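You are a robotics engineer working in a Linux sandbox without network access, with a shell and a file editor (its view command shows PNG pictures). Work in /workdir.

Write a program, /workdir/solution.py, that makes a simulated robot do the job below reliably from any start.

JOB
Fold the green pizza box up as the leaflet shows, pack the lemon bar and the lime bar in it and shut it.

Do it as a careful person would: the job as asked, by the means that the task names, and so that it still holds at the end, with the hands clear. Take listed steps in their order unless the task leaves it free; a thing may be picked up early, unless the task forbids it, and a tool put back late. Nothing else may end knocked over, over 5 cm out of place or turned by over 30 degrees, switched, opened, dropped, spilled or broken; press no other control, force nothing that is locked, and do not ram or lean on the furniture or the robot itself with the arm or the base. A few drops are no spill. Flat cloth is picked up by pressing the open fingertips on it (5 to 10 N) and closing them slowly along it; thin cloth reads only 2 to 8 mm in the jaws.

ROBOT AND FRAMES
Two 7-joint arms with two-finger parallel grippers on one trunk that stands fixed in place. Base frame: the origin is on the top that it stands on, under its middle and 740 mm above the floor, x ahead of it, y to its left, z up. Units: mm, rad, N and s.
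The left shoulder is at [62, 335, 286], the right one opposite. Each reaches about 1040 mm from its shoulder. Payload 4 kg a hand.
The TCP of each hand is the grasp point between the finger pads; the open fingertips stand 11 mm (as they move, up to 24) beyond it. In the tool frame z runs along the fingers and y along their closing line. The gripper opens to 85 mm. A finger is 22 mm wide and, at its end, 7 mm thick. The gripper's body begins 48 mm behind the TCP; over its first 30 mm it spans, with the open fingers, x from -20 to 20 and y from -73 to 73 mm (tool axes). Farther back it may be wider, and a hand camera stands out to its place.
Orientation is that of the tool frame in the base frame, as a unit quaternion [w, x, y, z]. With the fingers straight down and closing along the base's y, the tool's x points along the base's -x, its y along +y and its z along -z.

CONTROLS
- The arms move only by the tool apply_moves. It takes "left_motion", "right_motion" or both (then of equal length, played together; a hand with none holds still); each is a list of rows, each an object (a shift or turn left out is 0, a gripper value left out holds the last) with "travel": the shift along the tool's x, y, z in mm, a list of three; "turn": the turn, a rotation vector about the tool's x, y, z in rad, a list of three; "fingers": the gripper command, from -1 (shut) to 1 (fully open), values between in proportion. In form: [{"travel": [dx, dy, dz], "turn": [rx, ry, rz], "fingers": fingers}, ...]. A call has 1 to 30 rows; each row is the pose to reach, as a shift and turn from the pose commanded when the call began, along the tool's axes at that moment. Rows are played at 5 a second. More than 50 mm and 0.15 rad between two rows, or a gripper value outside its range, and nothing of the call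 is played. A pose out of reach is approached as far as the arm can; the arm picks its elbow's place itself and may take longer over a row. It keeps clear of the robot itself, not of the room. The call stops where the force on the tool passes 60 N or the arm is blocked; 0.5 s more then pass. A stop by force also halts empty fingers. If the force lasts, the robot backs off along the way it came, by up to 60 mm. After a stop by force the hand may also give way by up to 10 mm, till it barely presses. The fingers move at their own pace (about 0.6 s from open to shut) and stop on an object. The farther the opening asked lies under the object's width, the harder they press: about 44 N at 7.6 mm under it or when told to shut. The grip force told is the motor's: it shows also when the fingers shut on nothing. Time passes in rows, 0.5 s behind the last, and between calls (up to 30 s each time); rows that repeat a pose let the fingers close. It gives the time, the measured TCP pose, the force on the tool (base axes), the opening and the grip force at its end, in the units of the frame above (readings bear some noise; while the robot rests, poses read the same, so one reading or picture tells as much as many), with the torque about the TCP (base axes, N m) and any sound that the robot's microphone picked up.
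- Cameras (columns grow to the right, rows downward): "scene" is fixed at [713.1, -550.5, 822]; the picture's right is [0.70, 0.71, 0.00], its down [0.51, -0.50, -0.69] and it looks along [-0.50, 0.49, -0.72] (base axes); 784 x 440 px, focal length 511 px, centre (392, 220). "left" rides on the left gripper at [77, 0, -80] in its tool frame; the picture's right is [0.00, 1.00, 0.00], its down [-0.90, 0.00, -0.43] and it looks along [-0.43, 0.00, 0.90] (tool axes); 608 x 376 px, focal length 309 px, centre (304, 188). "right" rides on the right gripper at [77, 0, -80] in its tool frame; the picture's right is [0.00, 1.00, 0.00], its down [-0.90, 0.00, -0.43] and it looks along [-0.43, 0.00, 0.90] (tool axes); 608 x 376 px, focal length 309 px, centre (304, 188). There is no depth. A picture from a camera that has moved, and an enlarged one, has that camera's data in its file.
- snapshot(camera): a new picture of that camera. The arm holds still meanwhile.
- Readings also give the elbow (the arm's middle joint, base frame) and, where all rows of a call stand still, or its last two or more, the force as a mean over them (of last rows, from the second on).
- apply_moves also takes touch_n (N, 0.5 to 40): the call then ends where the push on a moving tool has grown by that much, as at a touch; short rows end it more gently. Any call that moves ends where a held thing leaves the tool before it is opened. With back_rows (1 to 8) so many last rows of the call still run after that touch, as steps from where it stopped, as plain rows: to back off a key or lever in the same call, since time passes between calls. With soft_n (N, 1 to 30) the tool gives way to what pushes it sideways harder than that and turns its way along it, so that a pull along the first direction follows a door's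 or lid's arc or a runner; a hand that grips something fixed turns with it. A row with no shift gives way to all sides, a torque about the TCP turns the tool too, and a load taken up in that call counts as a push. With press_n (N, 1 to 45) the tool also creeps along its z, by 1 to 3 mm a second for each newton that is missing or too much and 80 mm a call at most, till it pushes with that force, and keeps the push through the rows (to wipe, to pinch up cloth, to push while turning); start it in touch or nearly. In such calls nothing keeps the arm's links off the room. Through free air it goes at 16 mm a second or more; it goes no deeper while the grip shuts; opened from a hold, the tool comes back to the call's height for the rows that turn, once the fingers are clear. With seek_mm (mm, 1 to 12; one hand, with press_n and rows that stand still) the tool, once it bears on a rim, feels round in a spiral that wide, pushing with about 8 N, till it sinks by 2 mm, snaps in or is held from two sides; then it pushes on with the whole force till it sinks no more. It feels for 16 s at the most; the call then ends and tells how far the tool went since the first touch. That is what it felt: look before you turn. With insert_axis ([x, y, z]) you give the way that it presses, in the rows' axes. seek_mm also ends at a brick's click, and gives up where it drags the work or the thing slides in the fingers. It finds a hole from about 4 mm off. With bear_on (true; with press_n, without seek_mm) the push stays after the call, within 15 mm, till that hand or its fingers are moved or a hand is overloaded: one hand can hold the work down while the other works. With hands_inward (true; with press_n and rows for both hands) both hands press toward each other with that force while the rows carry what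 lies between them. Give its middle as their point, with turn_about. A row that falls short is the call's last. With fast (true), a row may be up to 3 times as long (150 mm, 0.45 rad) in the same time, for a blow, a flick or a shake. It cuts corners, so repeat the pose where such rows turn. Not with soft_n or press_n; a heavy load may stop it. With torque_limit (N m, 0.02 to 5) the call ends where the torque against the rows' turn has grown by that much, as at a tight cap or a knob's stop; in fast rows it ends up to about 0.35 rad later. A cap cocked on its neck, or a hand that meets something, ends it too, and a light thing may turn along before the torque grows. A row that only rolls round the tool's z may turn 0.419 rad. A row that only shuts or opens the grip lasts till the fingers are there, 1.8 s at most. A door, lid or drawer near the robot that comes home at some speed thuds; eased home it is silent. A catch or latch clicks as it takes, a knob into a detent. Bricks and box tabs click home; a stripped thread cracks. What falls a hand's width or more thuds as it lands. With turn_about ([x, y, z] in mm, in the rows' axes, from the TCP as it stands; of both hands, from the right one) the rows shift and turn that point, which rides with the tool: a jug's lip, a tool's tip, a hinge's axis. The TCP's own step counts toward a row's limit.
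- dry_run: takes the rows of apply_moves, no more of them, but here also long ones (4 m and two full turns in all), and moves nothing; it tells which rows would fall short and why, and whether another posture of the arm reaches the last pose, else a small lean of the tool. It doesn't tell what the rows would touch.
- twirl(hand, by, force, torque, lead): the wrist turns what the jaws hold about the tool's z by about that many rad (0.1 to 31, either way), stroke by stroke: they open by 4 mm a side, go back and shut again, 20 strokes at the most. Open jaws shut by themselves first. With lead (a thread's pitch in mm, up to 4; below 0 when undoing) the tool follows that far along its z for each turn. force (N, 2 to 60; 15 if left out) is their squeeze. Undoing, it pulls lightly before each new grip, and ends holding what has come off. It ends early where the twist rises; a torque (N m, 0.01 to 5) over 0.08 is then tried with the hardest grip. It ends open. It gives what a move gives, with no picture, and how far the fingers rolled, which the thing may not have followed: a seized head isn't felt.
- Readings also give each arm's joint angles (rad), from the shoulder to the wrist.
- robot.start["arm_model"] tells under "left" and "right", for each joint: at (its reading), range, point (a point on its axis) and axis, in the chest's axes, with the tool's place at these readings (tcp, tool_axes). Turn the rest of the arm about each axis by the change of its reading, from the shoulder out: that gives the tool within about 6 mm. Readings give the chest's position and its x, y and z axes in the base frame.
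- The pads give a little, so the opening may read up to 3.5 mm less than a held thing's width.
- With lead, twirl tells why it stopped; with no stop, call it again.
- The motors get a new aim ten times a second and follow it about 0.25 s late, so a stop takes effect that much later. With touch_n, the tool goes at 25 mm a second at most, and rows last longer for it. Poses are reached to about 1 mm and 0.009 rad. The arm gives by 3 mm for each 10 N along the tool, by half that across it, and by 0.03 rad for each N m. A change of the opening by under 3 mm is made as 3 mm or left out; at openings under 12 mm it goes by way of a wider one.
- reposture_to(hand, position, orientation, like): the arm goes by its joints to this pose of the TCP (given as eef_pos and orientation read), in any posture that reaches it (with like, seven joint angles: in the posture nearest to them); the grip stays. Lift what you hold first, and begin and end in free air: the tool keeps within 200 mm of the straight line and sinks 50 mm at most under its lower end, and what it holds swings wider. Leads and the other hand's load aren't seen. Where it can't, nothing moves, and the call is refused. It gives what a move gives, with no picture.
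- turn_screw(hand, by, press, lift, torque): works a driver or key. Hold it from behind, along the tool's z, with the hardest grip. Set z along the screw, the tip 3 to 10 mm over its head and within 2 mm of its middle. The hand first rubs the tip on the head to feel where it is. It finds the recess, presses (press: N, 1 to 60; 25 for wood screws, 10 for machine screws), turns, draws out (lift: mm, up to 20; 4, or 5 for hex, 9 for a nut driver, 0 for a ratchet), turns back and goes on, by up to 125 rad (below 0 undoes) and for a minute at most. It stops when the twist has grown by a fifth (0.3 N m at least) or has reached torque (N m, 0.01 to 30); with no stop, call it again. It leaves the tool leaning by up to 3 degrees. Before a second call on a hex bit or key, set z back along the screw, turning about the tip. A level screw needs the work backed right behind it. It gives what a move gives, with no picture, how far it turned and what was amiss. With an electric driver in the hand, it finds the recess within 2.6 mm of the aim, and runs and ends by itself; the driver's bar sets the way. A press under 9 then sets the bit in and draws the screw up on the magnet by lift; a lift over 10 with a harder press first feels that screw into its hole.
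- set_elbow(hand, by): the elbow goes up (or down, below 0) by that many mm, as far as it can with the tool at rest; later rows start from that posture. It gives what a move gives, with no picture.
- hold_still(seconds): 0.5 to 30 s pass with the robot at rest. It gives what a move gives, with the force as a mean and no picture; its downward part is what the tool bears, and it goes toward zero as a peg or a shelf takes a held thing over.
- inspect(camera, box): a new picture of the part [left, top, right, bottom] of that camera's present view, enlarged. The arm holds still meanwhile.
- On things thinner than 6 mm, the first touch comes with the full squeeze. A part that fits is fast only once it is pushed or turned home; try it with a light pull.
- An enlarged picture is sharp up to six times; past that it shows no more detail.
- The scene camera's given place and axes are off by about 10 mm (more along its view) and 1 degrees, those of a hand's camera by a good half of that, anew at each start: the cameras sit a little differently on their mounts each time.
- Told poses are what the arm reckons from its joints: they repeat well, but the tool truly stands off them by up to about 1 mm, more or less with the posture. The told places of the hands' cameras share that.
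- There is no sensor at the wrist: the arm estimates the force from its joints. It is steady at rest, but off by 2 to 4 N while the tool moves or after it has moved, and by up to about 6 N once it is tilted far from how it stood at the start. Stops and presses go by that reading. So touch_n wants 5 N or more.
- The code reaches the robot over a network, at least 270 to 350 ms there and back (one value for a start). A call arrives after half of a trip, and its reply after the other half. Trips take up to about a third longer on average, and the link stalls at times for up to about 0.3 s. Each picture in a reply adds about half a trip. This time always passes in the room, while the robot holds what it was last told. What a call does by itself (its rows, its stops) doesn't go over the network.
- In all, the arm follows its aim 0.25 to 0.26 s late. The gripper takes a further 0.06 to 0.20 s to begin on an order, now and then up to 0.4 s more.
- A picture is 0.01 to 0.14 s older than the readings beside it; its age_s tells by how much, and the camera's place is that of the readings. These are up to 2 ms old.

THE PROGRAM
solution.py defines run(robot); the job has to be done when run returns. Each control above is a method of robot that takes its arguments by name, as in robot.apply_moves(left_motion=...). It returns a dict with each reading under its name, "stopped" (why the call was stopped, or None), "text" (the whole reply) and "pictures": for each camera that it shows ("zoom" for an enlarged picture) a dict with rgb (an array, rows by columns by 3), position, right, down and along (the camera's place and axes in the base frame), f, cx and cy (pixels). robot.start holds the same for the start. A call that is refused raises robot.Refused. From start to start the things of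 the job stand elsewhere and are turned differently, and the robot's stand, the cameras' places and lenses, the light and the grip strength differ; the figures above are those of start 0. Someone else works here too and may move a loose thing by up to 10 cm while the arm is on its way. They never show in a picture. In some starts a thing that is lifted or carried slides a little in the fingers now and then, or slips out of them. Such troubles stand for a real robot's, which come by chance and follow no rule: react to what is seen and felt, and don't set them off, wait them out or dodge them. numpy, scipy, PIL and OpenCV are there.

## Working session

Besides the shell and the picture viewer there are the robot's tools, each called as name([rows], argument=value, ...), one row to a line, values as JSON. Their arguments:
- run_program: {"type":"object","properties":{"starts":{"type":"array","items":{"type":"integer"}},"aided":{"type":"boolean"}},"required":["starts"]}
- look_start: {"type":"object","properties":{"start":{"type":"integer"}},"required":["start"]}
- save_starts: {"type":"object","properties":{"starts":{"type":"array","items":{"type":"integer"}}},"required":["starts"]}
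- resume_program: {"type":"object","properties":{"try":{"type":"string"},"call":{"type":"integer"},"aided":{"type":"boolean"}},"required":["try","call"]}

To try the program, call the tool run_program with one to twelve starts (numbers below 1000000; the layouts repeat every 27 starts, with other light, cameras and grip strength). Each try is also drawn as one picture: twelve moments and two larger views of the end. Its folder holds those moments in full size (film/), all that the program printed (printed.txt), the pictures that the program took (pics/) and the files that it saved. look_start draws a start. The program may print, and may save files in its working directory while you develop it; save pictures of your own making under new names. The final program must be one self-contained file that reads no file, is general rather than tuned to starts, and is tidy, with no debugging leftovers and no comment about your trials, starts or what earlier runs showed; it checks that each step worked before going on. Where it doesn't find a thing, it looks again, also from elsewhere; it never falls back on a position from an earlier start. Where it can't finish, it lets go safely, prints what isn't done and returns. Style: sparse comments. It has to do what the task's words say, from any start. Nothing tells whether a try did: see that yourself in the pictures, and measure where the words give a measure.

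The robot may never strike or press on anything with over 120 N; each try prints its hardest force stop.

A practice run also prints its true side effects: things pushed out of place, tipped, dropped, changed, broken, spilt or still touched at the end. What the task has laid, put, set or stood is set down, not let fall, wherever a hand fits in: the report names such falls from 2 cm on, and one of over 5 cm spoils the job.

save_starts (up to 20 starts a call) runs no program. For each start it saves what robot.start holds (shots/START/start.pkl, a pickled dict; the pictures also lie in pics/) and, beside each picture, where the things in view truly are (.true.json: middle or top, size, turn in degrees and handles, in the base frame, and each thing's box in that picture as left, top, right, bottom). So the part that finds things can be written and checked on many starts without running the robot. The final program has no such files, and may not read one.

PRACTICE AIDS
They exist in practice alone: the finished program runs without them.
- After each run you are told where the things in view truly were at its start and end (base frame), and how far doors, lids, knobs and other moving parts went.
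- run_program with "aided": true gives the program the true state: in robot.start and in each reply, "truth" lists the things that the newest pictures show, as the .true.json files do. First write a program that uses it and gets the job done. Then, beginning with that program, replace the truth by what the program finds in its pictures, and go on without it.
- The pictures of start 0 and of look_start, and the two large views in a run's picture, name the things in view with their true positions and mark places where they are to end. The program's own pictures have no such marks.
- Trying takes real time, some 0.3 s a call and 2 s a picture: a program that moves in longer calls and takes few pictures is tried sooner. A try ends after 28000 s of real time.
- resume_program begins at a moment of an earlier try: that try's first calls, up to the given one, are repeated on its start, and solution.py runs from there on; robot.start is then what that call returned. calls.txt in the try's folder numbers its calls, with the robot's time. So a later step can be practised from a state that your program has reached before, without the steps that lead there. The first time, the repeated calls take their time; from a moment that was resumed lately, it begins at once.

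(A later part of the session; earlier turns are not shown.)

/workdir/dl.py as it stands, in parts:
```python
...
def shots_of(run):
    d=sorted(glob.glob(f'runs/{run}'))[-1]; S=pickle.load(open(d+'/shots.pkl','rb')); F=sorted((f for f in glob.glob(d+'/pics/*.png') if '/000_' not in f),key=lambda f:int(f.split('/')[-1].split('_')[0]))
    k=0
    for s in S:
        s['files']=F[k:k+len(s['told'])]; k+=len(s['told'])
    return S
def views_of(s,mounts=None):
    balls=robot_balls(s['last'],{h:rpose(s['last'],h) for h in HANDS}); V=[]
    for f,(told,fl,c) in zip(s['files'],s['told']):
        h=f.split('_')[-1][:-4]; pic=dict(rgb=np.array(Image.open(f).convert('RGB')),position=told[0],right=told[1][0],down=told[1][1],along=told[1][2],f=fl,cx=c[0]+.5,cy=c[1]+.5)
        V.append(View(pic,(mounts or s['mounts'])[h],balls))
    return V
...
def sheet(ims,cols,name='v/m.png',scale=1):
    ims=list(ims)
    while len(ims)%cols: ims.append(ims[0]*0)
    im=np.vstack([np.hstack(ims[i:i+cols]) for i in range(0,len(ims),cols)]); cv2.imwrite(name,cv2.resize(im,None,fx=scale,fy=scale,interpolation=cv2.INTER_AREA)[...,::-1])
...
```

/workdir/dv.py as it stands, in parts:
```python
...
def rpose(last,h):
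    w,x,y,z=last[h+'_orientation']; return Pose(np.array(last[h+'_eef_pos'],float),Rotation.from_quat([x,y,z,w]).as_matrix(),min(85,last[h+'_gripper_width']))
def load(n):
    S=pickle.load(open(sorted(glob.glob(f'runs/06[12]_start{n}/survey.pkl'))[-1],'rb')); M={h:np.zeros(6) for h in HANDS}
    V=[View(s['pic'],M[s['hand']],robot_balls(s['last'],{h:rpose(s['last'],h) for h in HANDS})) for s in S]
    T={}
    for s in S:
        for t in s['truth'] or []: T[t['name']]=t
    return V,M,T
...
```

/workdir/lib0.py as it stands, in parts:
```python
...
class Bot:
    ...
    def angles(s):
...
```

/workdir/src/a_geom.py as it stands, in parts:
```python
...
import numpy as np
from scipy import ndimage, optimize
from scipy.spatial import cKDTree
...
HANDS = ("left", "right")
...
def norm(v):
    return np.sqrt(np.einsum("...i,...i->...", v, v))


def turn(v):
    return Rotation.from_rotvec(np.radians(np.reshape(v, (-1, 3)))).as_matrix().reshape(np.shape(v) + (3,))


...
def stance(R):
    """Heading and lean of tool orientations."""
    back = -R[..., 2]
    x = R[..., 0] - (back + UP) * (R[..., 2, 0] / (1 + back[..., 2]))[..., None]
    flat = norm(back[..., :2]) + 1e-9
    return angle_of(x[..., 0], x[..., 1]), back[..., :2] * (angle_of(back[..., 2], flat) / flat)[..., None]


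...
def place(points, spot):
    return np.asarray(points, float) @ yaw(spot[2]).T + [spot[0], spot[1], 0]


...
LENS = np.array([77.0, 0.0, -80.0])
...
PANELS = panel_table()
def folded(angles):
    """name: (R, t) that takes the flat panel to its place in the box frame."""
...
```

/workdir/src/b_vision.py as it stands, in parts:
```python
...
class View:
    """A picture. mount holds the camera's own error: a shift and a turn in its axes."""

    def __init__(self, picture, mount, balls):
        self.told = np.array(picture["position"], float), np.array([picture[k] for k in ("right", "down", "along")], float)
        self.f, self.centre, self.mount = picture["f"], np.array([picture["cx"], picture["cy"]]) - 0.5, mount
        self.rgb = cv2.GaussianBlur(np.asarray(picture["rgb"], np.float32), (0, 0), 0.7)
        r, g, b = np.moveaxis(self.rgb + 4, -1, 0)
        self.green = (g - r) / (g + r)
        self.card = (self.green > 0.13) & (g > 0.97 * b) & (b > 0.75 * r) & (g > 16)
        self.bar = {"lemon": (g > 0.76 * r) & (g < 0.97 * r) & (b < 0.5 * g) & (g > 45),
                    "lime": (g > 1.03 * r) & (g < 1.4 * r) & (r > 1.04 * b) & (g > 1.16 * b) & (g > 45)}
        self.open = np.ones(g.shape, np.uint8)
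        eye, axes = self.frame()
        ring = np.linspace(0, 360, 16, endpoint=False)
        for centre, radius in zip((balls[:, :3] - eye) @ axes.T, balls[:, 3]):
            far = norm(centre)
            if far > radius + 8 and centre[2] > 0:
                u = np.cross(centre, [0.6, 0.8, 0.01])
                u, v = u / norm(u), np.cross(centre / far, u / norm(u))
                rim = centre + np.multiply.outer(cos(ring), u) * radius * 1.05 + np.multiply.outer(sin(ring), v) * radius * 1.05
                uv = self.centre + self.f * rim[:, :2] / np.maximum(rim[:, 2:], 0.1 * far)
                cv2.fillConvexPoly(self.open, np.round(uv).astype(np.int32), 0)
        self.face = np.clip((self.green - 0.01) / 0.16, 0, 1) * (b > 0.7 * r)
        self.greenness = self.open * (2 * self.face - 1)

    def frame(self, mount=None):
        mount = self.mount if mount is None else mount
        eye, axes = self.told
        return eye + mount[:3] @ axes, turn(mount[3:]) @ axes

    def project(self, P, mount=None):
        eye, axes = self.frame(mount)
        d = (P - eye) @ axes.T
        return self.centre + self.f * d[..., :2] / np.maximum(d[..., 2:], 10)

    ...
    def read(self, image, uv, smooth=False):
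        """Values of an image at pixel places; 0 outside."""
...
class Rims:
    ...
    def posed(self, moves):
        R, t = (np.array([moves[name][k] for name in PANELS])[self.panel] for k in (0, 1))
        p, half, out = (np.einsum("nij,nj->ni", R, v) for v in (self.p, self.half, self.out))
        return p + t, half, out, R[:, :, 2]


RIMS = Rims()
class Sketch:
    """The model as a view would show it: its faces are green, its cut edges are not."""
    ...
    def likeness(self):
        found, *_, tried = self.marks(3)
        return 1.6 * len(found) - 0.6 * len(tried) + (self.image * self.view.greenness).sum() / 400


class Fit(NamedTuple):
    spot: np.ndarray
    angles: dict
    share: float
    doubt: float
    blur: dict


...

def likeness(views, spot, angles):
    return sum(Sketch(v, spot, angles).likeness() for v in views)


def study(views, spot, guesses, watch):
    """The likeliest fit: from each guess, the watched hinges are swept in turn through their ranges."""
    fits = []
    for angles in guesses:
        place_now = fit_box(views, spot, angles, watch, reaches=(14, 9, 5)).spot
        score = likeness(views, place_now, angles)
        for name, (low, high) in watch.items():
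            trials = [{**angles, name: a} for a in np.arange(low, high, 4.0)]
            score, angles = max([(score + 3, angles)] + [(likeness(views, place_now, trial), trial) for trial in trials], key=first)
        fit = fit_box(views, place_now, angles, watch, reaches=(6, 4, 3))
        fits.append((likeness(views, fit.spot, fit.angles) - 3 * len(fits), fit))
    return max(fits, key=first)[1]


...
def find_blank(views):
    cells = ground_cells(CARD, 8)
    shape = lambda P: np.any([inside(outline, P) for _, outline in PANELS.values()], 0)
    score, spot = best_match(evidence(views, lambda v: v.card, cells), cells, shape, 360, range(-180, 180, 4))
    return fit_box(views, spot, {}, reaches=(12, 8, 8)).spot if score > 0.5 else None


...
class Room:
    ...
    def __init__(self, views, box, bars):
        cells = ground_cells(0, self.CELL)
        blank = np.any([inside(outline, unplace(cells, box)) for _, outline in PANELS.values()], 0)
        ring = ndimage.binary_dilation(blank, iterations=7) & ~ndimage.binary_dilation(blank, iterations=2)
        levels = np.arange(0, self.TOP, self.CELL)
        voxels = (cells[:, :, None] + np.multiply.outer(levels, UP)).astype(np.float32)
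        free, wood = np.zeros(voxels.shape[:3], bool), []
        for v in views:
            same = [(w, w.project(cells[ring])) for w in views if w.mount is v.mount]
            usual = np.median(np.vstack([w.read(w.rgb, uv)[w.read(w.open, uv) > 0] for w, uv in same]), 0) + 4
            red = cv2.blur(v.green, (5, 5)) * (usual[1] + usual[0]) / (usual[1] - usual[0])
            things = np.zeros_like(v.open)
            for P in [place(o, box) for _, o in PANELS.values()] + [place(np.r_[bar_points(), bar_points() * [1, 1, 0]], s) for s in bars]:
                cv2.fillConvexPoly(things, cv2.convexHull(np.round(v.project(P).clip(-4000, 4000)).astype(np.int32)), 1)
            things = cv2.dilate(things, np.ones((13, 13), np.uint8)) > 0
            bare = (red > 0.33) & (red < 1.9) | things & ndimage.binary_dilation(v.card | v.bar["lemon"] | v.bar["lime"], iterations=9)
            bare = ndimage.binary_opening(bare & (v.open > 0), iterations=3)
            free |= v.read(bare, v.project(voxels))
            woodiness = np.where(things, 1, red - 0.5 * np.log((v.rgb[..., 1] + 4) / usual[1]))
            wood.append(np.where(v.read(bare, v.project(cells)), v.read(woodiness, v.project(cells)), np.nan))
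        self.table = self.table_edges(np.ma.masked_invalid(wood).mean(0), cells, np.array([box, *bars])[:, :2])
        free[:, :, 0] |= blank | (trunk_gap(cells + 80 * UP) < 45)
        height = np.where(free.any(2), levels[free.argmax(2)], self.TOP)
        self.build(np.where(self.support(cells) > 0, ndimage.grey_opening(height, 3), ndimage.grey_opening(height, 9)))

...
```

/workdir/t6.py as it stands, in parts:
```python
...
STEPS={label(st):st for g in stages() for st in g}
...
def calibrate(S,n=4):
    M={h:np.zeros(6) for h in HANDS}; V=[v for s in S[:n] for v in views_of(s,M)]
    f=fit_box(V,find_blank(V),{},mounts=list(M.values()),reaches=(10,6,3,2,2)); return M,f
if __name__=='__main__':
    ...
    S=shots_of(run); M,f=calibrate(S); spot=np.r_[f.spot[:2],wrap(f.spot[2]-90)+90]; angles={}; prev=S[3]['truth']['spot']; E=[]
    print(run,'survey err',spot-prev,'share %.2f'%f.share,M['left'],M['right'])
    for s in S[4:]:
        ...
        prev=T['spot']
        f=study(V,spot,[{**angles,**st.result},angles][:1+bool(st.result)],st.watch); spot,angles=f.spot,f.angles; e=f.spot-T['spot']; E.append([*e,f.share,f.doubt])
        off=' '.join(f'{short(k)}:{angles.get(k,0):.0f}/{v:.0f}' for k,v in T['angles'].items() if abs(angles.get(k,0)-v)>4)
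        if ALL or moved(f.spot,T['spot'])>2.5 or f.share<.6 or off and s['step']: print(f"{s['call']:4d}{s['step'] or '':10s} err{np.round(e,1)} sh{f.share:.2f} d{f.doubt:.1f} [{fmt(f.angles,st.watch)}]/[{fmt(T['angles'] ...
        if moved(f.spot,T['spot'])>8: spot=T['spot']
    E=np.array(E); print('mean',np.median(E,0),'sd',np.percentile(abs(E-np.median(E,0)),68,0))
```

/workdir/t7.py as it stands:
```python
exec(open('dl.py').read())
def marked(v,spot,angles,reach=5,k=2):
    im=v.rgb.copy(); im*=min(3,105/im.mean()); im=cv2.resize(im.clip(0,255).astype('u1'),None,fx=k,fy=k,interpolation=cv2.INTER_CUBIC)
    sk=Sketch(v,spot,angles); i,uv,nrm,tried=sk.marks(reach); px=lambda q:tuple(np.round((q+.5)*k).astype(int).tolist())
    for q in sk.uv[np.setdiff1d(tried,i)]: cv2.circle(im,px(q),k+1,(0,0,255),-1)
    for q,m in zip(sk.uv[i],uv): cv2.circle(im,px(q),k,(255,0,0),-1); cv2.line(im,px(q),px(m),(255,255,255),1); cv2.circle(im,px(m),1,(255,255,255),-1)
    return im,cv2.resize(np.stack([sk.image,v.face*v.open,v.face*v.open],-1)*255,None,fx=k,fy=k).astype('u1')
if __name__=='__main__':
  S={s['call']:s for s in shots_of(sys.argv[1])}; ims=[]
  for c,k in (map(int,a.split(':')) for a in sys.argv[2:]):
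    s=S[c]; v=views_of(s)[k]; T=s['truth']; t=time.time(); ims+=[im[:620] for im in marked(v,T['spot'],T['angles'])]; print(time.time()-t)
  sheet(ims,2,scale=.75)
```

```bash
cd /workdir; cat > t8.py <<'E'
exec(open('t6.py').read().split("if __name__")[0])
# bundle adjustment against the truth
for run in sys.argv[1:]:
    S=shots_of(run); M,f=calibrate(S); M0={h:m.copy() for h,m in M.items()}
    use=[s for s in S if s['truth']['angles'].get('back',0)<5 and s['truth']['spot'] is not None]
    for h in HANDS:
        VS=[(v,s['truth']) for s in use for v in views_of(s,M) if v.mount is M[h]]
        for extra in (0,2):
          x=np.r_[M0[h],0,0]; M[h][:]=M0[h]
          for reach in (5,3,2):
            marks=[(v,place(RIMS.posed(folded(T['angles']))[0],T['spot']),Sketch(v,T['spot'],T['angles']).marks(reach)) for v,T in VS]
            def miss(x):
                o=[]
                for v,P,(i,uv,n,_) in marks:
                    d=v.project(P[i],x[:6])-v.centre; d=d*(1+(x[6]/100+x[7]/100*(d**2).sum(1,keepdims=True)/v.f**2)*(extra>0))
                    o.append(((d+v.centre-uv)*n).sum(1))
                return np.concatenate(o)
            r=optimize.least_squares(miss,x,loss='cauchy',f_scale=.8); x=r.x; M[h][:]=x[:6]
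          print(run,h,'survey',M0[h] if not extra else '','all',x,'mad %.2f'%np.median(abs(r.fun)),len(r.fun))
E
python3 t8.py 067_start0 067_start4 067_start38 067_start21| head -c 4000
```

```text
067_start0 left survey [ 1.91  0.91  6.69  0.31 -0.26 -0.39] all [ 0.63 -2.45  7.09  0.73 -0.24 -0.47  0.    0.  ] mad 0.64 3560
067_start0 left survey  all [ 0.43 -1.99  6.08  0.63 -0.27 -0.48  0.08 -0.13] mad 0.57 3335
067_start0 right survey [ 1.57 -0.87 -6.96 -1.09  0.21  0.39] all [ 2.34 -1.76 -5.93 -0.91  0.33  0.2   0.    0.  ] mad 0.52 4586
067_start0 right survey  all [ 2.18 -1.7  -4.83 -0.93  0.3   0.24 -0.5   0.3 ] mad 0.53 4559
067_start4 left survey [-5.04  0.34 -0.85 -0.01 -0.02 -0.06] all [-5.22 -5.29  0.29  0.67 -0.07 -0.12  0.    0.  ] mad 0.66 3283
067_start4 left survey  all [-5.31 -4.84 -1.77  0.61 -0.1  -0.11  0.54 -0.54] mad 0.60 2892
067_start4 right survey [-3.66  1.45 -0.62  0.11  0.15 -0.33] all [-4.16  1.21  0.28  0.18  0.12 -0.3   0.    0.  ] mad 0.55 4417
067_start4 right survey  all [-4.45  1.16  1.29  0.18  0.08 -0.3  -0.52  0.38] mad 0.52 4393
067_start38 left survey [-4.15  0.04  2.8   0.17 -0.2   0.01] all [-3.28  0.19  4.8   0.17 -0.12 -0.17  0.    0.  ] mad 0.52 3524
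067_start38 left survey  all [-3.92  0.18  9.59  0.16 -0.2  -0.12 -1.26  0.26] mad 0.58 3296
067_start38 right survey [-3.15  2.61 -7.03  0.2   0.73  0.07] all [-2.99  1.27 -6.13  0.4   0.76  0.    0.    0.  ] mad 0.50 4993
067_start38 right survey  all [-3.16  1.29 -5.3   0.4   0.73  0.01 -0.29  0.01] mad 0.50 4959
067_start21 left survey [-0.06  0.94  4.94  0.34 -0.44  0.48] all [-1.1   0.91  6.26  0.36 -0.55  0.64  0.    0.  ] mad 0.65 4220
067_start21 left survey  all [-1.11  1.14  7.76  0.33 -0.54  0.65 -0.19 -0.35] mad 0.62 4138
067_start21 right survey [-0.69  6.29 -2.56  0.48 -0.12  0.29] all [-0.77  4.97 -0.18  0.67 -0.05  0.11  0.    0.  ] mad 0.59 3169
067_start21 right survey  all [-0.78  4.91  0.86  0.68 -0.06  0.12 -0.36  0.12] mad 0.59 3077
```

```bash
cd /workdir; cat > /tmp/ed.py <<'E'
s=open('src/b_vision.py').read()
a=s.index('class Fit(NamedTuple)'); b=s.index('def likeness(views')
s=s[:a]+'''class Mounts:
    """How the hand cameras truly sit: a shift and a turn for each, and how well these are known."""

    def __init__(self):
        self.errors = np.zeros((2, 6))
        self.trust = np.diag(np.tile([5, 5, 7, 0.5, 0.5, 0.5], 2) ** -2.0)


class Fit(NamedTuple):
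    spot: np.ndarray
    angles: dict
    share: float
    doubt: float
    blur: dict


def fit_box(views, spot, angles, watch=(), mend=False, reaches=(6, 4, 3)):
    """Draws the model's edges onto those in the pictures, by moving it, turning its hinges and mending the mounts."""
    loose, mounts = [name for name in PANELS if name in watch or abs(angles.get(name, 0)) > 4], views[0].mounts
    start = np.r_[spot, [angles.get(name, 0) for name in loose], mounts.errors.ravel() if mend else []]
    prior = np.diag(np.r_[60, 60, 20, [20 if name in watch else 2 for name in loose]] ** -2.0)
    n, x, prior = len(prior), start.copy(), linalg.block_diag(prior, mounts.trust) if mend else prior
    shape = lambda x: {**angles, **dict(zip(loose, x[3:n]))}

    def misses(x):
        if mend:
            mounts.errors = x[n:].reshape(2, 6)
        p = place(RIMS.posed(folded(shape(x)))[0], x[:3])
        return np.concatenate([((v.project(p[i]) - uv) * normal).sum(1) for v, (i, uv, normal, _) in zip(views, marks)])

    for reach in reaches:
        marks = [Sketch(v, x[:3], shape(x)).marks(reach) for v in views]
        miss = misses(x)
        J = np.stack([(misses(x + d) - miss) / 0.01 for d in np.eye(len(x)) * 0.01], 1)
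        for _ in range(3):
            weight = 1 / (1 + (miss / (0.5 * reach)) ** 2) ** 2 / 4
            H = J.T @ (J * weight[:, None]) + prior
            x = x - np.linalg.solve(H, J.T @ (weight * miss) + prior @ (x - start))
            miss = misses(x)
    spread = np.linalg.inv(H)
    if mend:
        mounts.trust = np.linalg.inv(spread[n:, n:])
    sigma = np.sqrt(np.diag(spread))
    share = (abs(miss) < 1.5).sum() / max(sum(len(m[3]) for m in marks), 20)
    return Fit(x[:3], shape(x), share, norm(sigma[:3] * [1, 1, 2]), dict(zip(loose, sigma[3:n])))


'''+s[b:]
s=s.replace('''    """A picture. mount holds the camera's own error: a shift and a turn in its axes."""

    def __init__(self, picture, mount, balls):''','''    """A picture from a hand's camera; balls give the robot, which hides a part of it."""

    def __init__(self, picture, hand, mounts, balls):''')
s=s.replace('''self.f, self.centre, self.mount = picture["f"], np.array([picture["cx"], picture["cy"]]) - 0.5, mount''','''self.f, self.centre = picture["f"], np.array([picture["cx"], picture["cy"]]) - 0.5
        self.hand, self.mounts = hand, mounts''')
s=s.replace('''    def frame(self, mount=None):
        mount = self.mount if mount is None else mount
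        eye, axes = self.told
        return eye + mount[:3] @ axes, turn(mount[3:]) @ axes

    def project(self, P, mount=None):
        eye, axes = self.frame(mount)
''','''    def frame(self):
        (eye, axes), error = self.told, self.mounts.errors[HANDS.index(self.hand)]
        return eye + error[:3] @ axes, turn(error[3:]) @ axes

    def project(self, P):
        eye, axes = self.frame()
''')
s=s.replace("if w.mount is v.mount]","if w.hand == v.hand]")
s=s.replace("fit = fit_box(views, place_now, angles, watch, reaches=(6, 4, 3))","fit = fit_box(views, place_now, angles, watch)")
open('src/b_vision.py','w').write(s)
s=open('src/a_geom.py').read().replace("from scipy import ndimage, optimize","from scipy import linalg, ndimage, optimize"); open('src/a_geom.py','w').write(s)
s=open('dl.py').read().replace("V.append(View(pic,(mounts or s['mounts'])[h],balls))","V.append(View(pic,h,mounts or mounts_of(s),balls))")+'''def mounts_of(s):
    M=Mounts(); m=s['mounts']; M.errors=np.array([m[h] for h in HANDS]) if isinstance(m,dict) else m; return M
'''
open('dl.py','w').write(s)
s=open('t6.py').read()
s=s.replace("M={h:np.zeros(6) for h in HANDS}; V=[v for s in S[:n] for v in views_of(s,M)]","M=Mounts(); V=[v for s in S[:n] for v in views_of(s,M)]").replace("mounts=list(M.values()),","mend=True,").replace("M['left'],M['right']","M.errors.ravel()")
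s=s.replace("M,f=calibrate(S);","M,f=calibrate(S,5 if '-A' in sys.argv else 4);")
s=s.replace("st.watch); spot,angles","st.watch)\n        if '-B' in sys.argv and f.share>.4: f=fit_box(V,f.spot,f.angles,st.watch,True,(3,))\n        spot,angles")
s=s.replace("        if ALL or moved","        if '-q' in sys.argv: pass\n        elif ALL or moved").replace("print('mean',","E=E[E[:,3]>.2]; print(M.errors.ravel(),'rms',np.sqrt((E[:,:3]**2).mean(0)),'max',abs(E[:,:3]).max(0),'mean',")
s=s.replace("S=shots_of(run);","S=shots_of(run); [setattr(STEPS[k],'watch',{'front':(0,95)}) for k in ['Roll']];")
open('t6.py','w').write(s)
E
python3 /tmp/ed.py; export OMP_NUM_THREADS=1; R="067_start0 067_start4 067_start38 067_start21"; (python3 t6.py $R -q -A > o1.txt & python3 t6.py $R -q -A -B > o2.txt; wait); cat o1.txt o2.txt | cut -c1-250 | head -c 9000
```

```text
067_start0 survey err [ 1.28 -0.11 -0.15] share 0.89 [ 0.89  0.5   6.89  0.35 -0.35 -0.39  2.42  0.06 -6.84 -1.19  0.28  0.33]
[ 0.89  0.5   6.89  0.35 -0.35 -0.39  2.42  0.06 -6.84 -1.19  0.28  0.33] rms [1.08 1.64 0.36] max [1.89 3.55 0.68] mean [-0.55 -1.5  -0.02  0.7   0.54] sd [0.99 1.35 0.38 0.1  0.13]
067_start4 survey err [ 0.66  0.71 -0.28] share 0.87 [-4.72 -3.5  -0.53  0.39 -0.06 -0.06 -3.8   1.74 -0.25  0.08  0.14 -0.3 ]
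[-4.72 -3.5  -0.53  0.39 -0.06 -0.06 -3.8   1.74 -0.25  0.08  0.14 -0.3 ] rms [1.3  1.07 0.36] max [3.6  2.63 0.94] mean [0.6  0.39 0.04 0.68 0.51] sd [0.68 1.33 0.31 0.14 0.15]
067_start38 survey err [0.69 0.77 0.24] share 0.86 [-4.99  4.44  6.14 -0.29 -0.29  0.06 -3.88  2.55 -7.1   0.2   0.67  0.03]
[-4.99  4.44  6.14 -0.29 -0.29  0.06 -3.88  2.55 -7.1   0.2   0.67  0.03] rms [1.47 1.09 0.35] max [4.14 2.19 0.83] mean [0.21 0.85 0.16 0.72 0.52] sd [0.96 0.95 0.31 0.11 0.14]
067_start21 survey err [-0.18  0.52 -0.22] share 0.86 [ 0.23  2.22  5.41  0.21 -0.39  0.55  1.53  6.93 -1.52  0.43  0.07  0.2 ]
[ 0.23  2.22  5.41  0.21 -0.39  0.55  1.53  6.93 -1.52  0.43  0.07  0.2 ] rms [1.07 0.98 0.41] max [2.41 2.14 0.77] mean [-0.48 -0.12  0.37  0.68  0.53] sd [0.92 1.13 0.4  0.11 0.23]
067_start0 survey err [ 1.28 -0.11 -0.15] share 0.89 [ 0.89  0.5   6.89  0.35 -0.35 -0.39  2.42  0.06 -6.84 -1.19  0.28  0.33]
[-0.12 -1.55  7.09  0.6  -0.39 -0.38  2.76 -0.81 -6.38 -1.05  0.28  0.22] rms [0.6  1.36 0.29] max [1.26 2.92 0.55] mean [-0.1  -1.14 -0.01  0.74  0.6 ] sd [0.66 0.99 0.29 0.11 0.13]
067_start4 survey err [ 0.66  0.71 -0.28] share 0.87 [-4.72 -3.5  -0.53  0.39 -0.06 -0.06 -3.8   1.74 -0.25  0.08  0.14 -0.3 ]
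[-5.63 -3.41  0.21  0.39 -0.13  0.02 -3.91 -0.02 -0.15  0.26  0.11 -0.33] rms [1.36 0.92 0.35] max [2.96 2.84 0.87] mean [1.1  0.11 0.06 0.72 0.55] sd [0.69 0.89 0.33 0.16 0.12]
067_start38 survey err [0.69 0.77 0.24] share 0.86 [-4.99  4.44  6.14 -0.29 -0.29  0.06 -3.88  2.55 -7.1   0.2   0.67  0.03]
[-4.38  2.21  6.15 -0.07 -0.23 -0.01 -4.28  2.43 -6.3   0.26  0.65  0.06] rms [1.14 1.18 0.34] max [3.42 2.36 0.87] mean [-0.25  0.68  0.1   0.75  0.53] sd [0.87 0.98 0.23 0.13 0.1 ]
067_start21 survey err [-0.18  0.52 -0.22] share 0.86 [ 0.23  2.22  5.41  0.21 -0.39  0.55  1.53  6.93 -1.52  0.43  0.07  0.2 ]
[-0.14 -0.41  5.46  0.51 -0.4   0.64 -0.38  6.03 -0.4   0.56 -0.06  0.15] rms [1.35 0.99 0.41] max [3.13 3.05 0.94] mean [ 0.16 -0.15  0.3   0.73  0.56] sd [1.39 0.95 0.33 0.16 0.2 ]
```

```bash
cd /workdir; cat > t9.py <<'E'
exec(open('t7.py').read().split("if __name__")[0])
ims=[]
for a in sys.argv[1:]:
    run,c=a.split(':'); S=shots_of(run); M=Mounts(); V=[v for s in S[:4] for v in views_of(s,M)]; fit_box(V,find_blank(V),{},mend=True,reaches=(10,6,3,2,2))
    s={s['call']:s for s in S}[int(c)]; T=s['truth']; print(T)
    for v in views_of(s,M):
        f=fit_box([v],T['spot'],T['angles']); print(f.spot-T['spot'],f.share,f.doubt); ims.append(marked(v,T['spot'],T['angles'])[0][:640])
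sheet(ims,2,scale=.75)
E
python3 t9.py 067_start38:21 067_start4:208 | cut -c1-300
```

```text
{'angles': {('side', -1): -0.0, ('ear', -1, 1): 0.0, ('ear', -1, -1): -0.0, ('wing', -1): 0.0, 'inner': 0.0, 'back': -0.0, ('side', 1): -0.0, 'front': -0.0, 'rim': -0.0, ('ear', 1, 1): 0.0, ('ear', 1, -1): -0.0, 'lid': 0.0, 'flap': 0.0, ('wing', 1): 0.0}, 'bars': {'lemon': array([134., 115.,   8.]),
[-2.52  3.8   0.24] 0.4635416666666667 0.44758984904997423
[0.48 0.39 0.26] 0.8413793103448276 0.49317244876883026
{'angles': {('ear', -1, 1): 90.2, ('wing', -1): 58.9, ('side', -1): 91.0, ('ear', -1, -1): 89.6, 'lid': 0.1, 'back': -0.1, 'flap': 0.2, 'inner': 99.3, 'rim': 79.7, 'front': 89.5, ('wing', 1): 0.4, ('side', 1): 90.1, ('ear', 1, 1): 89.1, ('ear', 1, -1): 89.6}, 'bars': {'lemon': array([208., 263.,  71
[ 5.3  -1.11 -0.59] 0.8925619834710744 0.583348867182301
[ 2.28  1.17 -0.51] 0.8947368421052632 0.909456426924236
```

View /workdir/v/m.png

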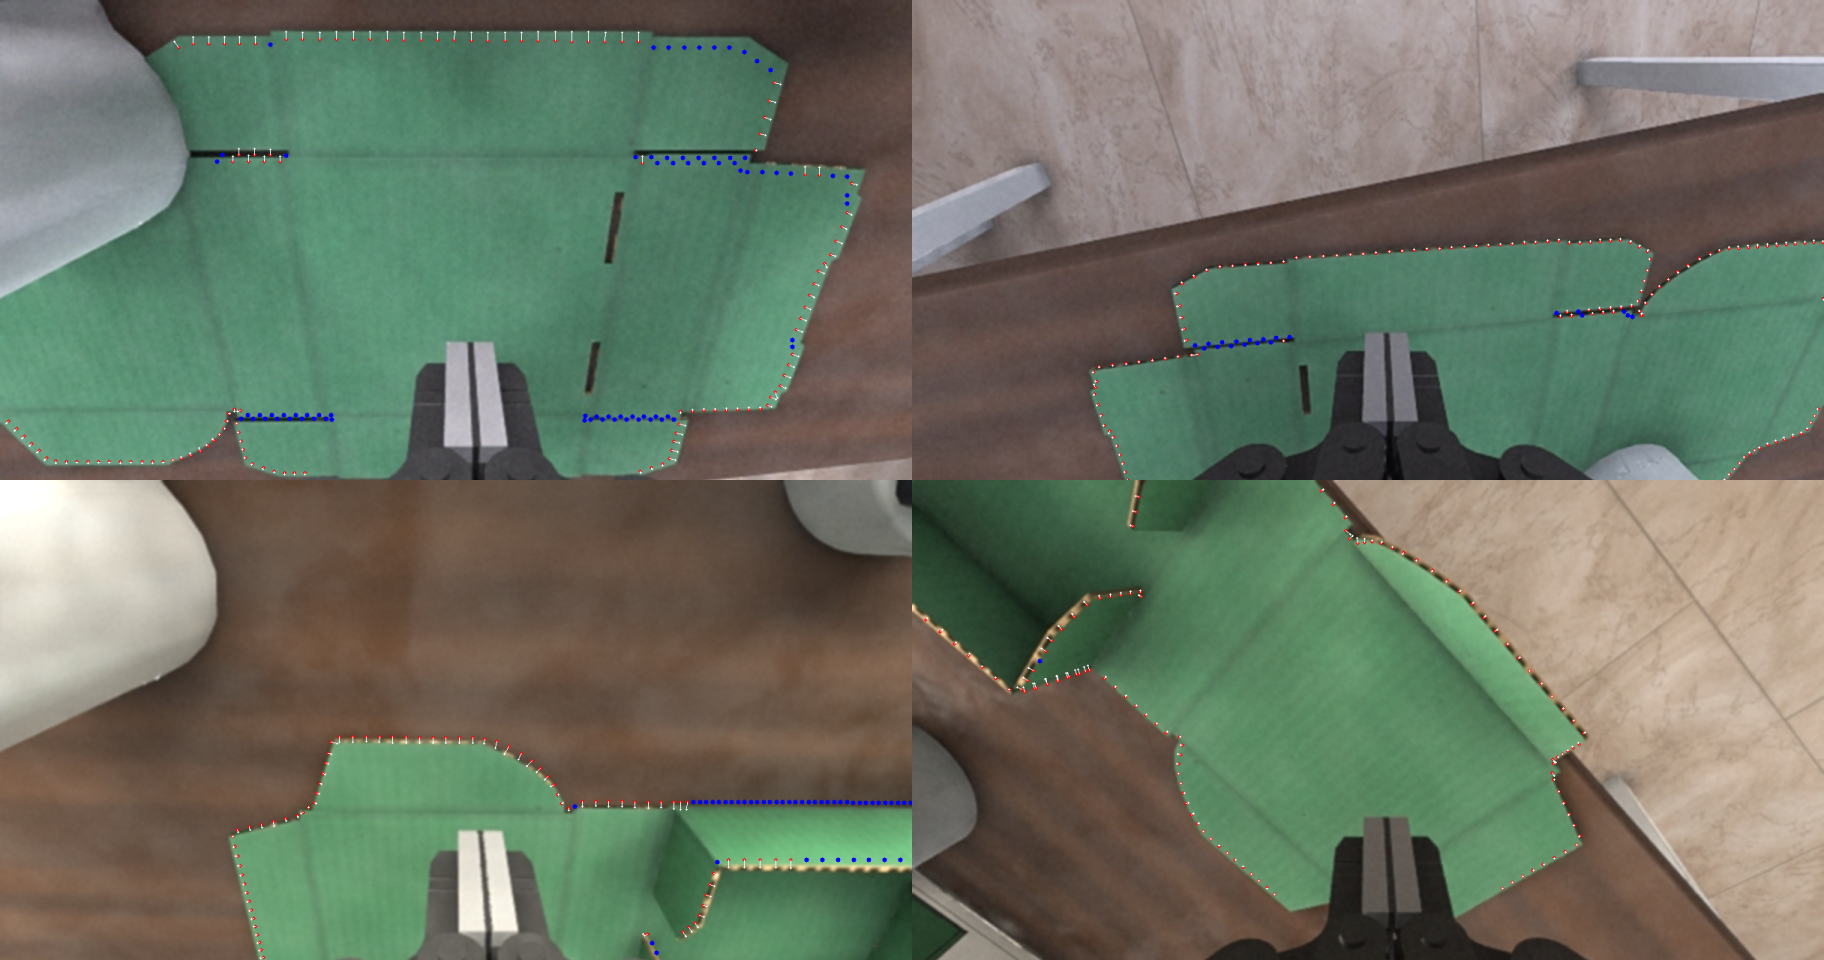

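```bash
cd /workdir; cat > t10.py <<'E'
exec(open('t6.py').read().split("if __name__")[0])
for run in sys.argv[1:]:
    S=shots_of(run); M,f=calibrate(S); prev=None
    for s in S[4:34]:
        T=s['truth']; o=f"{s['call']:4d} {'S' if s['step'] else ' '}"
        for v,fn in zip(views_of(s,M),s['files']):
            q=rpose(s['last'],v.hand); d=v.told[0]-q.p-q.R@LENS; f=fit_box([v],T['spot'],T['angles']); j=json.load(open(fn[:-4]+'.json'))
            o+=f" | {v.hand[0]} drift{norm(d):4.1f} age{j.get('age_s',0):.2f} err{np.round(f.spot-T['spot'],1)} sh{f.share:.2f} J{np.round(np.array(s['last'][v.hand+'_joint angles'])[[2,4]],1)}".replace('. ',' ')
        print(o)
E
python3 t10.py 067_start38 | head -c 6000
```

```text
  21   | l drift 1.2 age0.02 err[-2.5  3.8  0.2] sh0.46 J[-0.3  0.2] | r drift 0.9 age0.04 err[0.5 0.4 0.3] sh0.84 J[-0.2  0.2]
  33 S | l drift 0.9 age0.04 err[-2   3.9 -0.1] sh0.55 J[-0.3  0.2] | r drift 0.4 age0.03 err[ 0.2  0.7 -0.3] sh0.90 J[-0.2  0.2]
  36   | l drift 1.6 age0.02 err[-1.4  2.6  0 ] sh0.67 J[ 0.1 -0.1] | r drift 0.9 age0.02 err[ 0.8  0.1 -0.2] sh0.90 J[0.1 0.1]
  43   | l drift 1.4 age0.03 err[-2.8  2.8  0.6] sh0.78 J[ 0.1 -0.1] | r drift 0.8 age0.02 err[0.2 0.5 0.5] sh0.91 J[0.1 0.1]
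  46   | l drift 1.5 age0.03 err[0.2 0.3 0.7] sh0.64 J[ 0.4 -0.4] | r drift 1.3 age0.04 err[-0.6  0.8  0.4] sh0.81 J[-0.2 -0.1]
  58 S | l drift 1.7 age0.04 err[ 0.8 -0.1  0.2] sh0.90 J[ 0.5 -0.4] | r drift 0.4 age0.04 err[0.1 1.5 0 ] sh0.90 J[-0.2 -0.1]
  61   | l drift 1.6 age0.04 err[0.6 0.3 0.2] sh0.86 J[ 0.5 -0.5] | r drift 0.6 age0.03 err[ 1.4  0.3 -0 ] sh0.87 J[-0.9  0.4]
  72 S | l drift 1.0 age0.01 err[1  1.8 0.3] sh0.75 J[ 0.4 -0.4] | r drift 0.9 age0.02 err[ 0.9 -0.1 -0 ] sh0.90 J[-0.9  0.4]
  76   | l drift 1.4 age0.04 err[-0.6  1.5  0.4] sh0.81 J[ 0.6 -0.6] | r drift 0.4 age0.03 err[ 1.2  1.6 -0.1] sh0.93 J[-0  0.]
  87 S | l drift 1.2 age0.03 err[-0.6  1.2  0.2] sh0.78 J[ 0.6 -0.6] | r drift 0.5 age0.03 err[ 1.2  0.9 -0.1] sh0.91 J[ 0 -0.]
  92   | l drift 1.1 age0.02 err[-0.2  0.7  0.4] sh0.75 J[0.1 0.1] | r drift 0.8 age0.04 err[ 0.3  0  -0.1] sh0.88 J[-0.2 -0.1]
 103 S | l drift 1.2 age0.01 err[-1.2  0.7  0.5] sh0.83 J[0.1 0.1] | r drift 0.8 age0.04 err[-0.4  0.4 -0.1] sh0.87 J[-0.2 -0.1]
 106   | l drift 1.7 age0.04 err[-2.3  0.5  0.3] sh0.81 J[ 0 -0.] | r drift 0.5 age0.03 err[-0.3  0.3 -0.1] sh0.93 J[ 0  -0.3]
 117 S | l drift 0.9 age0.03 err[-2.3  0   0.3] sh0.83 J[ 0.1 -0 ] | r drift 0.8 age0.02 err[-0.1  0.4  0.1] sh0.93 J[ 0.1 -0.3]
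 121   | l drift 1.3 age0.03 err[1.1 1.2 0.2] sh0.73 J[ 0.3 -0 ] | r drift 1.2 age0.04 err[ 1.7 -0.6  0.4] sh0.94 J[-0.2  0.1]
 133   | l drift 1.2 age0.03 err[1.1 1.1 0.1] sh0.71 J[ 0.3 -0 ] | r drift 0.4 age0.02 err[2.5 0.2 0.1] sh1.00 J[-0.4  0.3]
 137   | l drift 1.7 age0.02 err[2.4 0.7 0.9] sh0.92 J[ 0.3 -0.1] | r drift 0.8 age0.03 err[0.9 0.4 0 ] sh0.90 J[-0.7  0.3]
 148 S | l drift 1.1 age0.01 err[1.2 0.5 0.4] sh0.96 J[ 0.3 -0.1] | r drift 1.0 age0.04 err[ 0.7 -0.2 -0.2] sh0.86 J[-0.7  0.4]
 151   | l drift 1.7 age0.03 err[2.1 0.1 0.8] sh0.94 J[ 0.3 -0.1] | r drift 0.9 age0.05 err[ 0.2 -0.3 -0.2] sh0.91 J[-0.7  0.4]
 162 S | l drift 1.1 age0.01 err[0.9 0.7 0.7] sh0.95 J[ 0.3 -0.1] | r drift 0.6 age0.02 err[ 0.1 -0   0.2] sh0.94 J[-0.7  0.4]
 165   | l drift 1.3 age0.02 err[-0.3  0.2  0.4] sh0.89 J[ 0.1 -0.1] | r drift 0.5 age0.02 err[ 0.2 -0.3  0 ] sh0.91 J[-0.2  0.1]
 176 S | l drift 1.3 age0.02 err[-1.3  0.7  0.2] sh0.46 J[ 0.1 -0.1] | r drift 0.6 age0.02 err[0.1 0.3 0.1] sh0.74 J[-0.2  0.1]
 180   | l drift 1.2 age0.03 err[0.9 0.4 0.2] sh0.80 J[-0.1  0 ] | r drift 0.5 age0.03 err[ 1 -2  0.] sh0.70 J[-0.4  0.2]
 186 S | l drift 1.1 age0.04 err[0.6 0.2 0.1] sh0.79 J[-0.1  0 ] | r drift 0.6 age0.04 err[ 0.9 -1.8 -0 ] sh0.70 J[-0.4  0.2]
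 189   | l drift 1.1 age0.04 err[-0  -1.1  0.2] sh0.69 J[ 0.4 -0.2] | r drift 0.7 age0.02 err[-0.8 -0.2  0.4] sh0.87 J[-0  0.]
 196   | l drift 1.4 age0.02 err[ 0.7 -0.3  0.3] sh0.58 J[ 0.5 -0.2] | r drift 0.7 age0.04 err[-0.4  0.5  0.3] sh0.95 J[-0  0.]
 199   | l drift 1.2 age0.04 err[ 0   1.3 -0 ] sh0.94 J[ 0.7 -0.4] | r drift 0.9 age0.04 err[-0.7 -0.6  0.3] sh0.94 J[ 0.2 -0.1]
 212 S | l drift 0.8 age0.02 err[-0.4  0.9  0.2] sh0.86 J[ 0.7 -0.5] | r drift 0.7 age0.03 err[-1  -0.4  0.2] sh0.97 J[ 0.2 -0.1]
 216   | l drift 1.3 age0.02 err[-1.1 -0.6 -0.2] sh0.86 J[-0.4  0.3] | r drift 1.2 age0.02 err[ 0.4  0.2 -0 ] sh0.94 J[-0.1 -0.2]
 229 S | l drift 1.3 age0.02 err[-1.6 -1.6 -0.3] sh0.90 J[-0.4  0.3] | r drift 0.7 age0.03 err[-0.2  0.1 -0.4] sh0.87 J[-0  -0.2]
```

```bash
cd /workdir; cat > t11.py <<'E'
exec(open('t6.py').read().split("if __name__")[0])
for run in sys.argv[1:]:
    S=shots_of(run); M,f=calibrate(S); M0=M.errors.copy(); print(M0)
    for s in S[:4]+S[4:24:2]:
        T=s['truth']; o=f"{s['call']:4d}"
        for v in views_of(s,M):
            k=HANDS.index(v.hand); M.errors=M0.copy(); P=place(RIMS.posed(folded(T['angles']))[0],T['spot']); x=np.zeros(6)
            for reach in (8,5,3):
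                i,uv,n,tr=Sketch(v,T['spot'],T['angles']).marks(reach)
                def miss(x):
                    M.errors=M0.copy(); M.errors[k]+=x; return np.r_[((v.project(P[i])-uv)*n).sum(1)/1.5,x/[2,2,2,.6,.6,.6]]
                r=optimize.least_squares(miss,x,loss='soft_l1'); x=r.x; m=miss(x)[:-6]*1.5
            hd,ln=stance(rpose(s['last'],v.hand).R)
            o+=f" | {v.hand[0]} {np.round(x[:3],1)}{np.round(x[3:],2)} n{len(i)} mad{np.median(abs(m)) if len(m) else 0:.2f} h{hd:.0f}".replace('. ',' ')
        print(o)
E
python3 t11.py 067_start38 067_start0| head -c 6000
```

```text
[[-3.7   0.37  2.86  0.13 -0.16  0.01]
 [-3.36  2.74 -7.09  0.19  0.71  0.06]]
   5 | l [-1   0.7  0.8][ 0.05 -0.02 -0.3 ] n131 mad0.18 h180 | r [-0.6 -0.3 -0.1][-0.05 -0.03 -0.13] n151 mad0.21 h-180
   8 | l [ 0.1 -0.1  0.3][-0.18  0.13 -0.34] n89 mad0.16 h-90 | r [-0.6  0.5  0.2][ 0.07  0.01 -0.28] n164 mad0.14 h90
  11 | l [-0.3  0  -0.4][-0.1  -0.16 -0.21] n62 mad0.13 h-0 | r [0.7 0.3 0.3][ 0.07 -0.02 -0.17] n131 mad0.15 h0
  14 | l [0 0 0.][0 0 0.] n0 mad0.00 h90 | r [ 0.4 -0.1  0.5][-0.05 -0.15 -0.25] n65 mad0.16 h-90
  21 | l [-1.1  2.3  3.7][-0.14  0.06 -0.27] n140 mad0.27 h171 | r [ 1.1 -1.1  1.1][ 0.29  0.09 -0.17] n125 mad0.20 h-9
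  36 | l [-1.5  0.9  3.4][-0.21 -0.25  0.14] n114 mad0.14 h-98 | r [-1.3 -0.2 -0.1][ 0.04 -0.22  0.16] n165 mad0.22 h-12
  46 | l [ 1.6 -0.8  2.4][-0.04  0.34 -0.58] n87 mad0.19 h-12 | r [-0.3 -1.7  1 ][ 0.2  -0.06 -0.44] n198 mad0.45 h-12
  61 | l [ 1.4 -0.6  3.2][-0.01  0.08 -0.32] n99 mad0.46 h-13 | r [ 0.2 -2.3  1.2][0.26 0.08 0.05] n192 mad0.22 h167
  76 | l [ 1.5 -0.2  3 ][ 0.12 -0.01 -0.17] n197 mad0.45 h32 | r [ 0.5 -1.3  1.6][ 0.18 -0.12 -0.1 ] n147 mad0.34 h-58
  92 | l [-0.1 -1.2  4.2][ 0.23  0.13 -0.07] n154 mad0.21 h-148 | r [-2.1 -1.1  1.2][ 0.29 -0.37  0.05] n223 mad0.34 h-13
 106 | l [-1.2  1.3  4 ][-0.13  0.09 -0.24] n183 mad0.19 h-148 | r [-2.3 -0.7  0.8][ 0.1  -0.43 -0.02] n167 mad0.39 h-58
 121 | l [ 0.1 -0.7  1.5][ 0.12 -0.16 -0.19] n175 mad0.29 h-3 | r [ 0  -0.5  0.3][ 0.09  0.31 -0.27] n41 mad0.34 h8
 137 | l [ 1  -0.5  3.8][-0.06 -0   -0.3 ] n59 mad0.21 h-13 | r [ 0.3 -1.7  0.9][0.18 0.07 0.01] n172 mad0.21 h167
 151 | l [ 0.8 -0.3  3.9][-0.05  0.04 -0.14] n61 mad0.24 h-13 | r [ 0.8 -1.2  1.1][ 0.2  -0.02  0.21] n172 mad0.28 h167
[[ 1.89  0.97  6.7   0.3  -0.26 -0.38]
 [ 1.57 -1.28 -7.01 -1.05  0.21  0.37]]
   5 | l [ 0  -0.4 -1.6][-0.22 -0.13  0.18] n162 mad0.20 h-180 | r [-0.7  0  -0.1][-0.14 -0.03  0.08] n145 mad0.25 h180
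   8 | l [-0.2  0.1 -0.6][ 0.24 -0.22  0.18] n84 mad0.16 h-90 | r [ 0.2 -0.2 -0.1][-0.08  0.1   0.16] n173 mad0.16 h90
  11 | l [-1  -0.8 -1 ][0.26 0.06 0.05] n87 mad0.25 h-0 | r [-0.1  0.2  1.1][ 0.13 -0    0.11] n133 mad0.15 h0
  14 | l [0 0 0.][0 0 0.] n0 mad0.00 h90 | r [0.2 0.5 0.2][0.04 0.04 0.23] n53 mad0.34 h-90
  20 | l [-2  -2.7  0 ][ 0.32 -0.26  0.11] n146 mad0.29 h-168 | r [0.4 0.8 1.8][0.19 0.01 0.16] n126 mad0.22 h12
  35 | l [-2.8 -0.4 -0.2][ 0.2  -0.11  0.16] n40 mad0.21 h-78 | r [ 0.7  0.1 -0.9][0.02 0.07 0.14] n174 mad0.24 h12
  45 | l [-3.4 -3.5 -0.5][ 0.49  0.02 -0.2 ] n215 mad0.44 h0 | r [ 0.5 -0.4  1.8][ 0.1   0.06 -0.44] n125 mad0.28 h180
  60 | l [-1.8 -1.3 -1.7][-0.3   0.11 -0.01] n193 mad0.34 h47 | r [1.3 0.6 1.4][ 0.08  0   -0.28] n141 mad0.38 h-43
  75 | l [-0.9 -1.9 -0.1][ 0.18 -0.13 -0.16] n162 mad0.25 h-133 | r [-1   0.9  0.2][-0.01 -0.26 -0.09] n161 mad0.43 h-43
  89 | l [ 0.8 -4.2  1.3][ 0.68  0.35 -0.05] n160 mad0.23 h-133 | r [-0.5  0.5  0.9][ 0.13 -0.11 -0.09] n243 mad0.50 h2
 104 | l [-0.8 -1.2  0 ][-0.23  0.57 -0.24] n97 mad0.35 h2 | r [ 0.4 -1.6  1.7][ 0.31  0.04 -0.16] n172 mad0.33 h-178
 119 | l [-5.4 -1.3 -0.5][ 0.12 -0.29  0.15] n105 mad0.42 h2 | r [ 1  -0.7  1.1][ 0.13  0.16 -0.22] n234 mad0.19 h-178
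 133 | l [-3  -1.3 -2.1][ 0.18  0.16 -0.23] n178 mad0.49 h-24 | r [-0.1  0.7  0.5][-0.29 -0.05 -0.1 ] n35 mad0.18 h110
 143 | l [-3.4 -0.3 -0.9][ 0.02  0.04 -0.38] n191 mad0.53 h-36 | r [-0.3  0.4  0.4][-0.24 -0.01 -0.09] n34 mad0.22 h110
```

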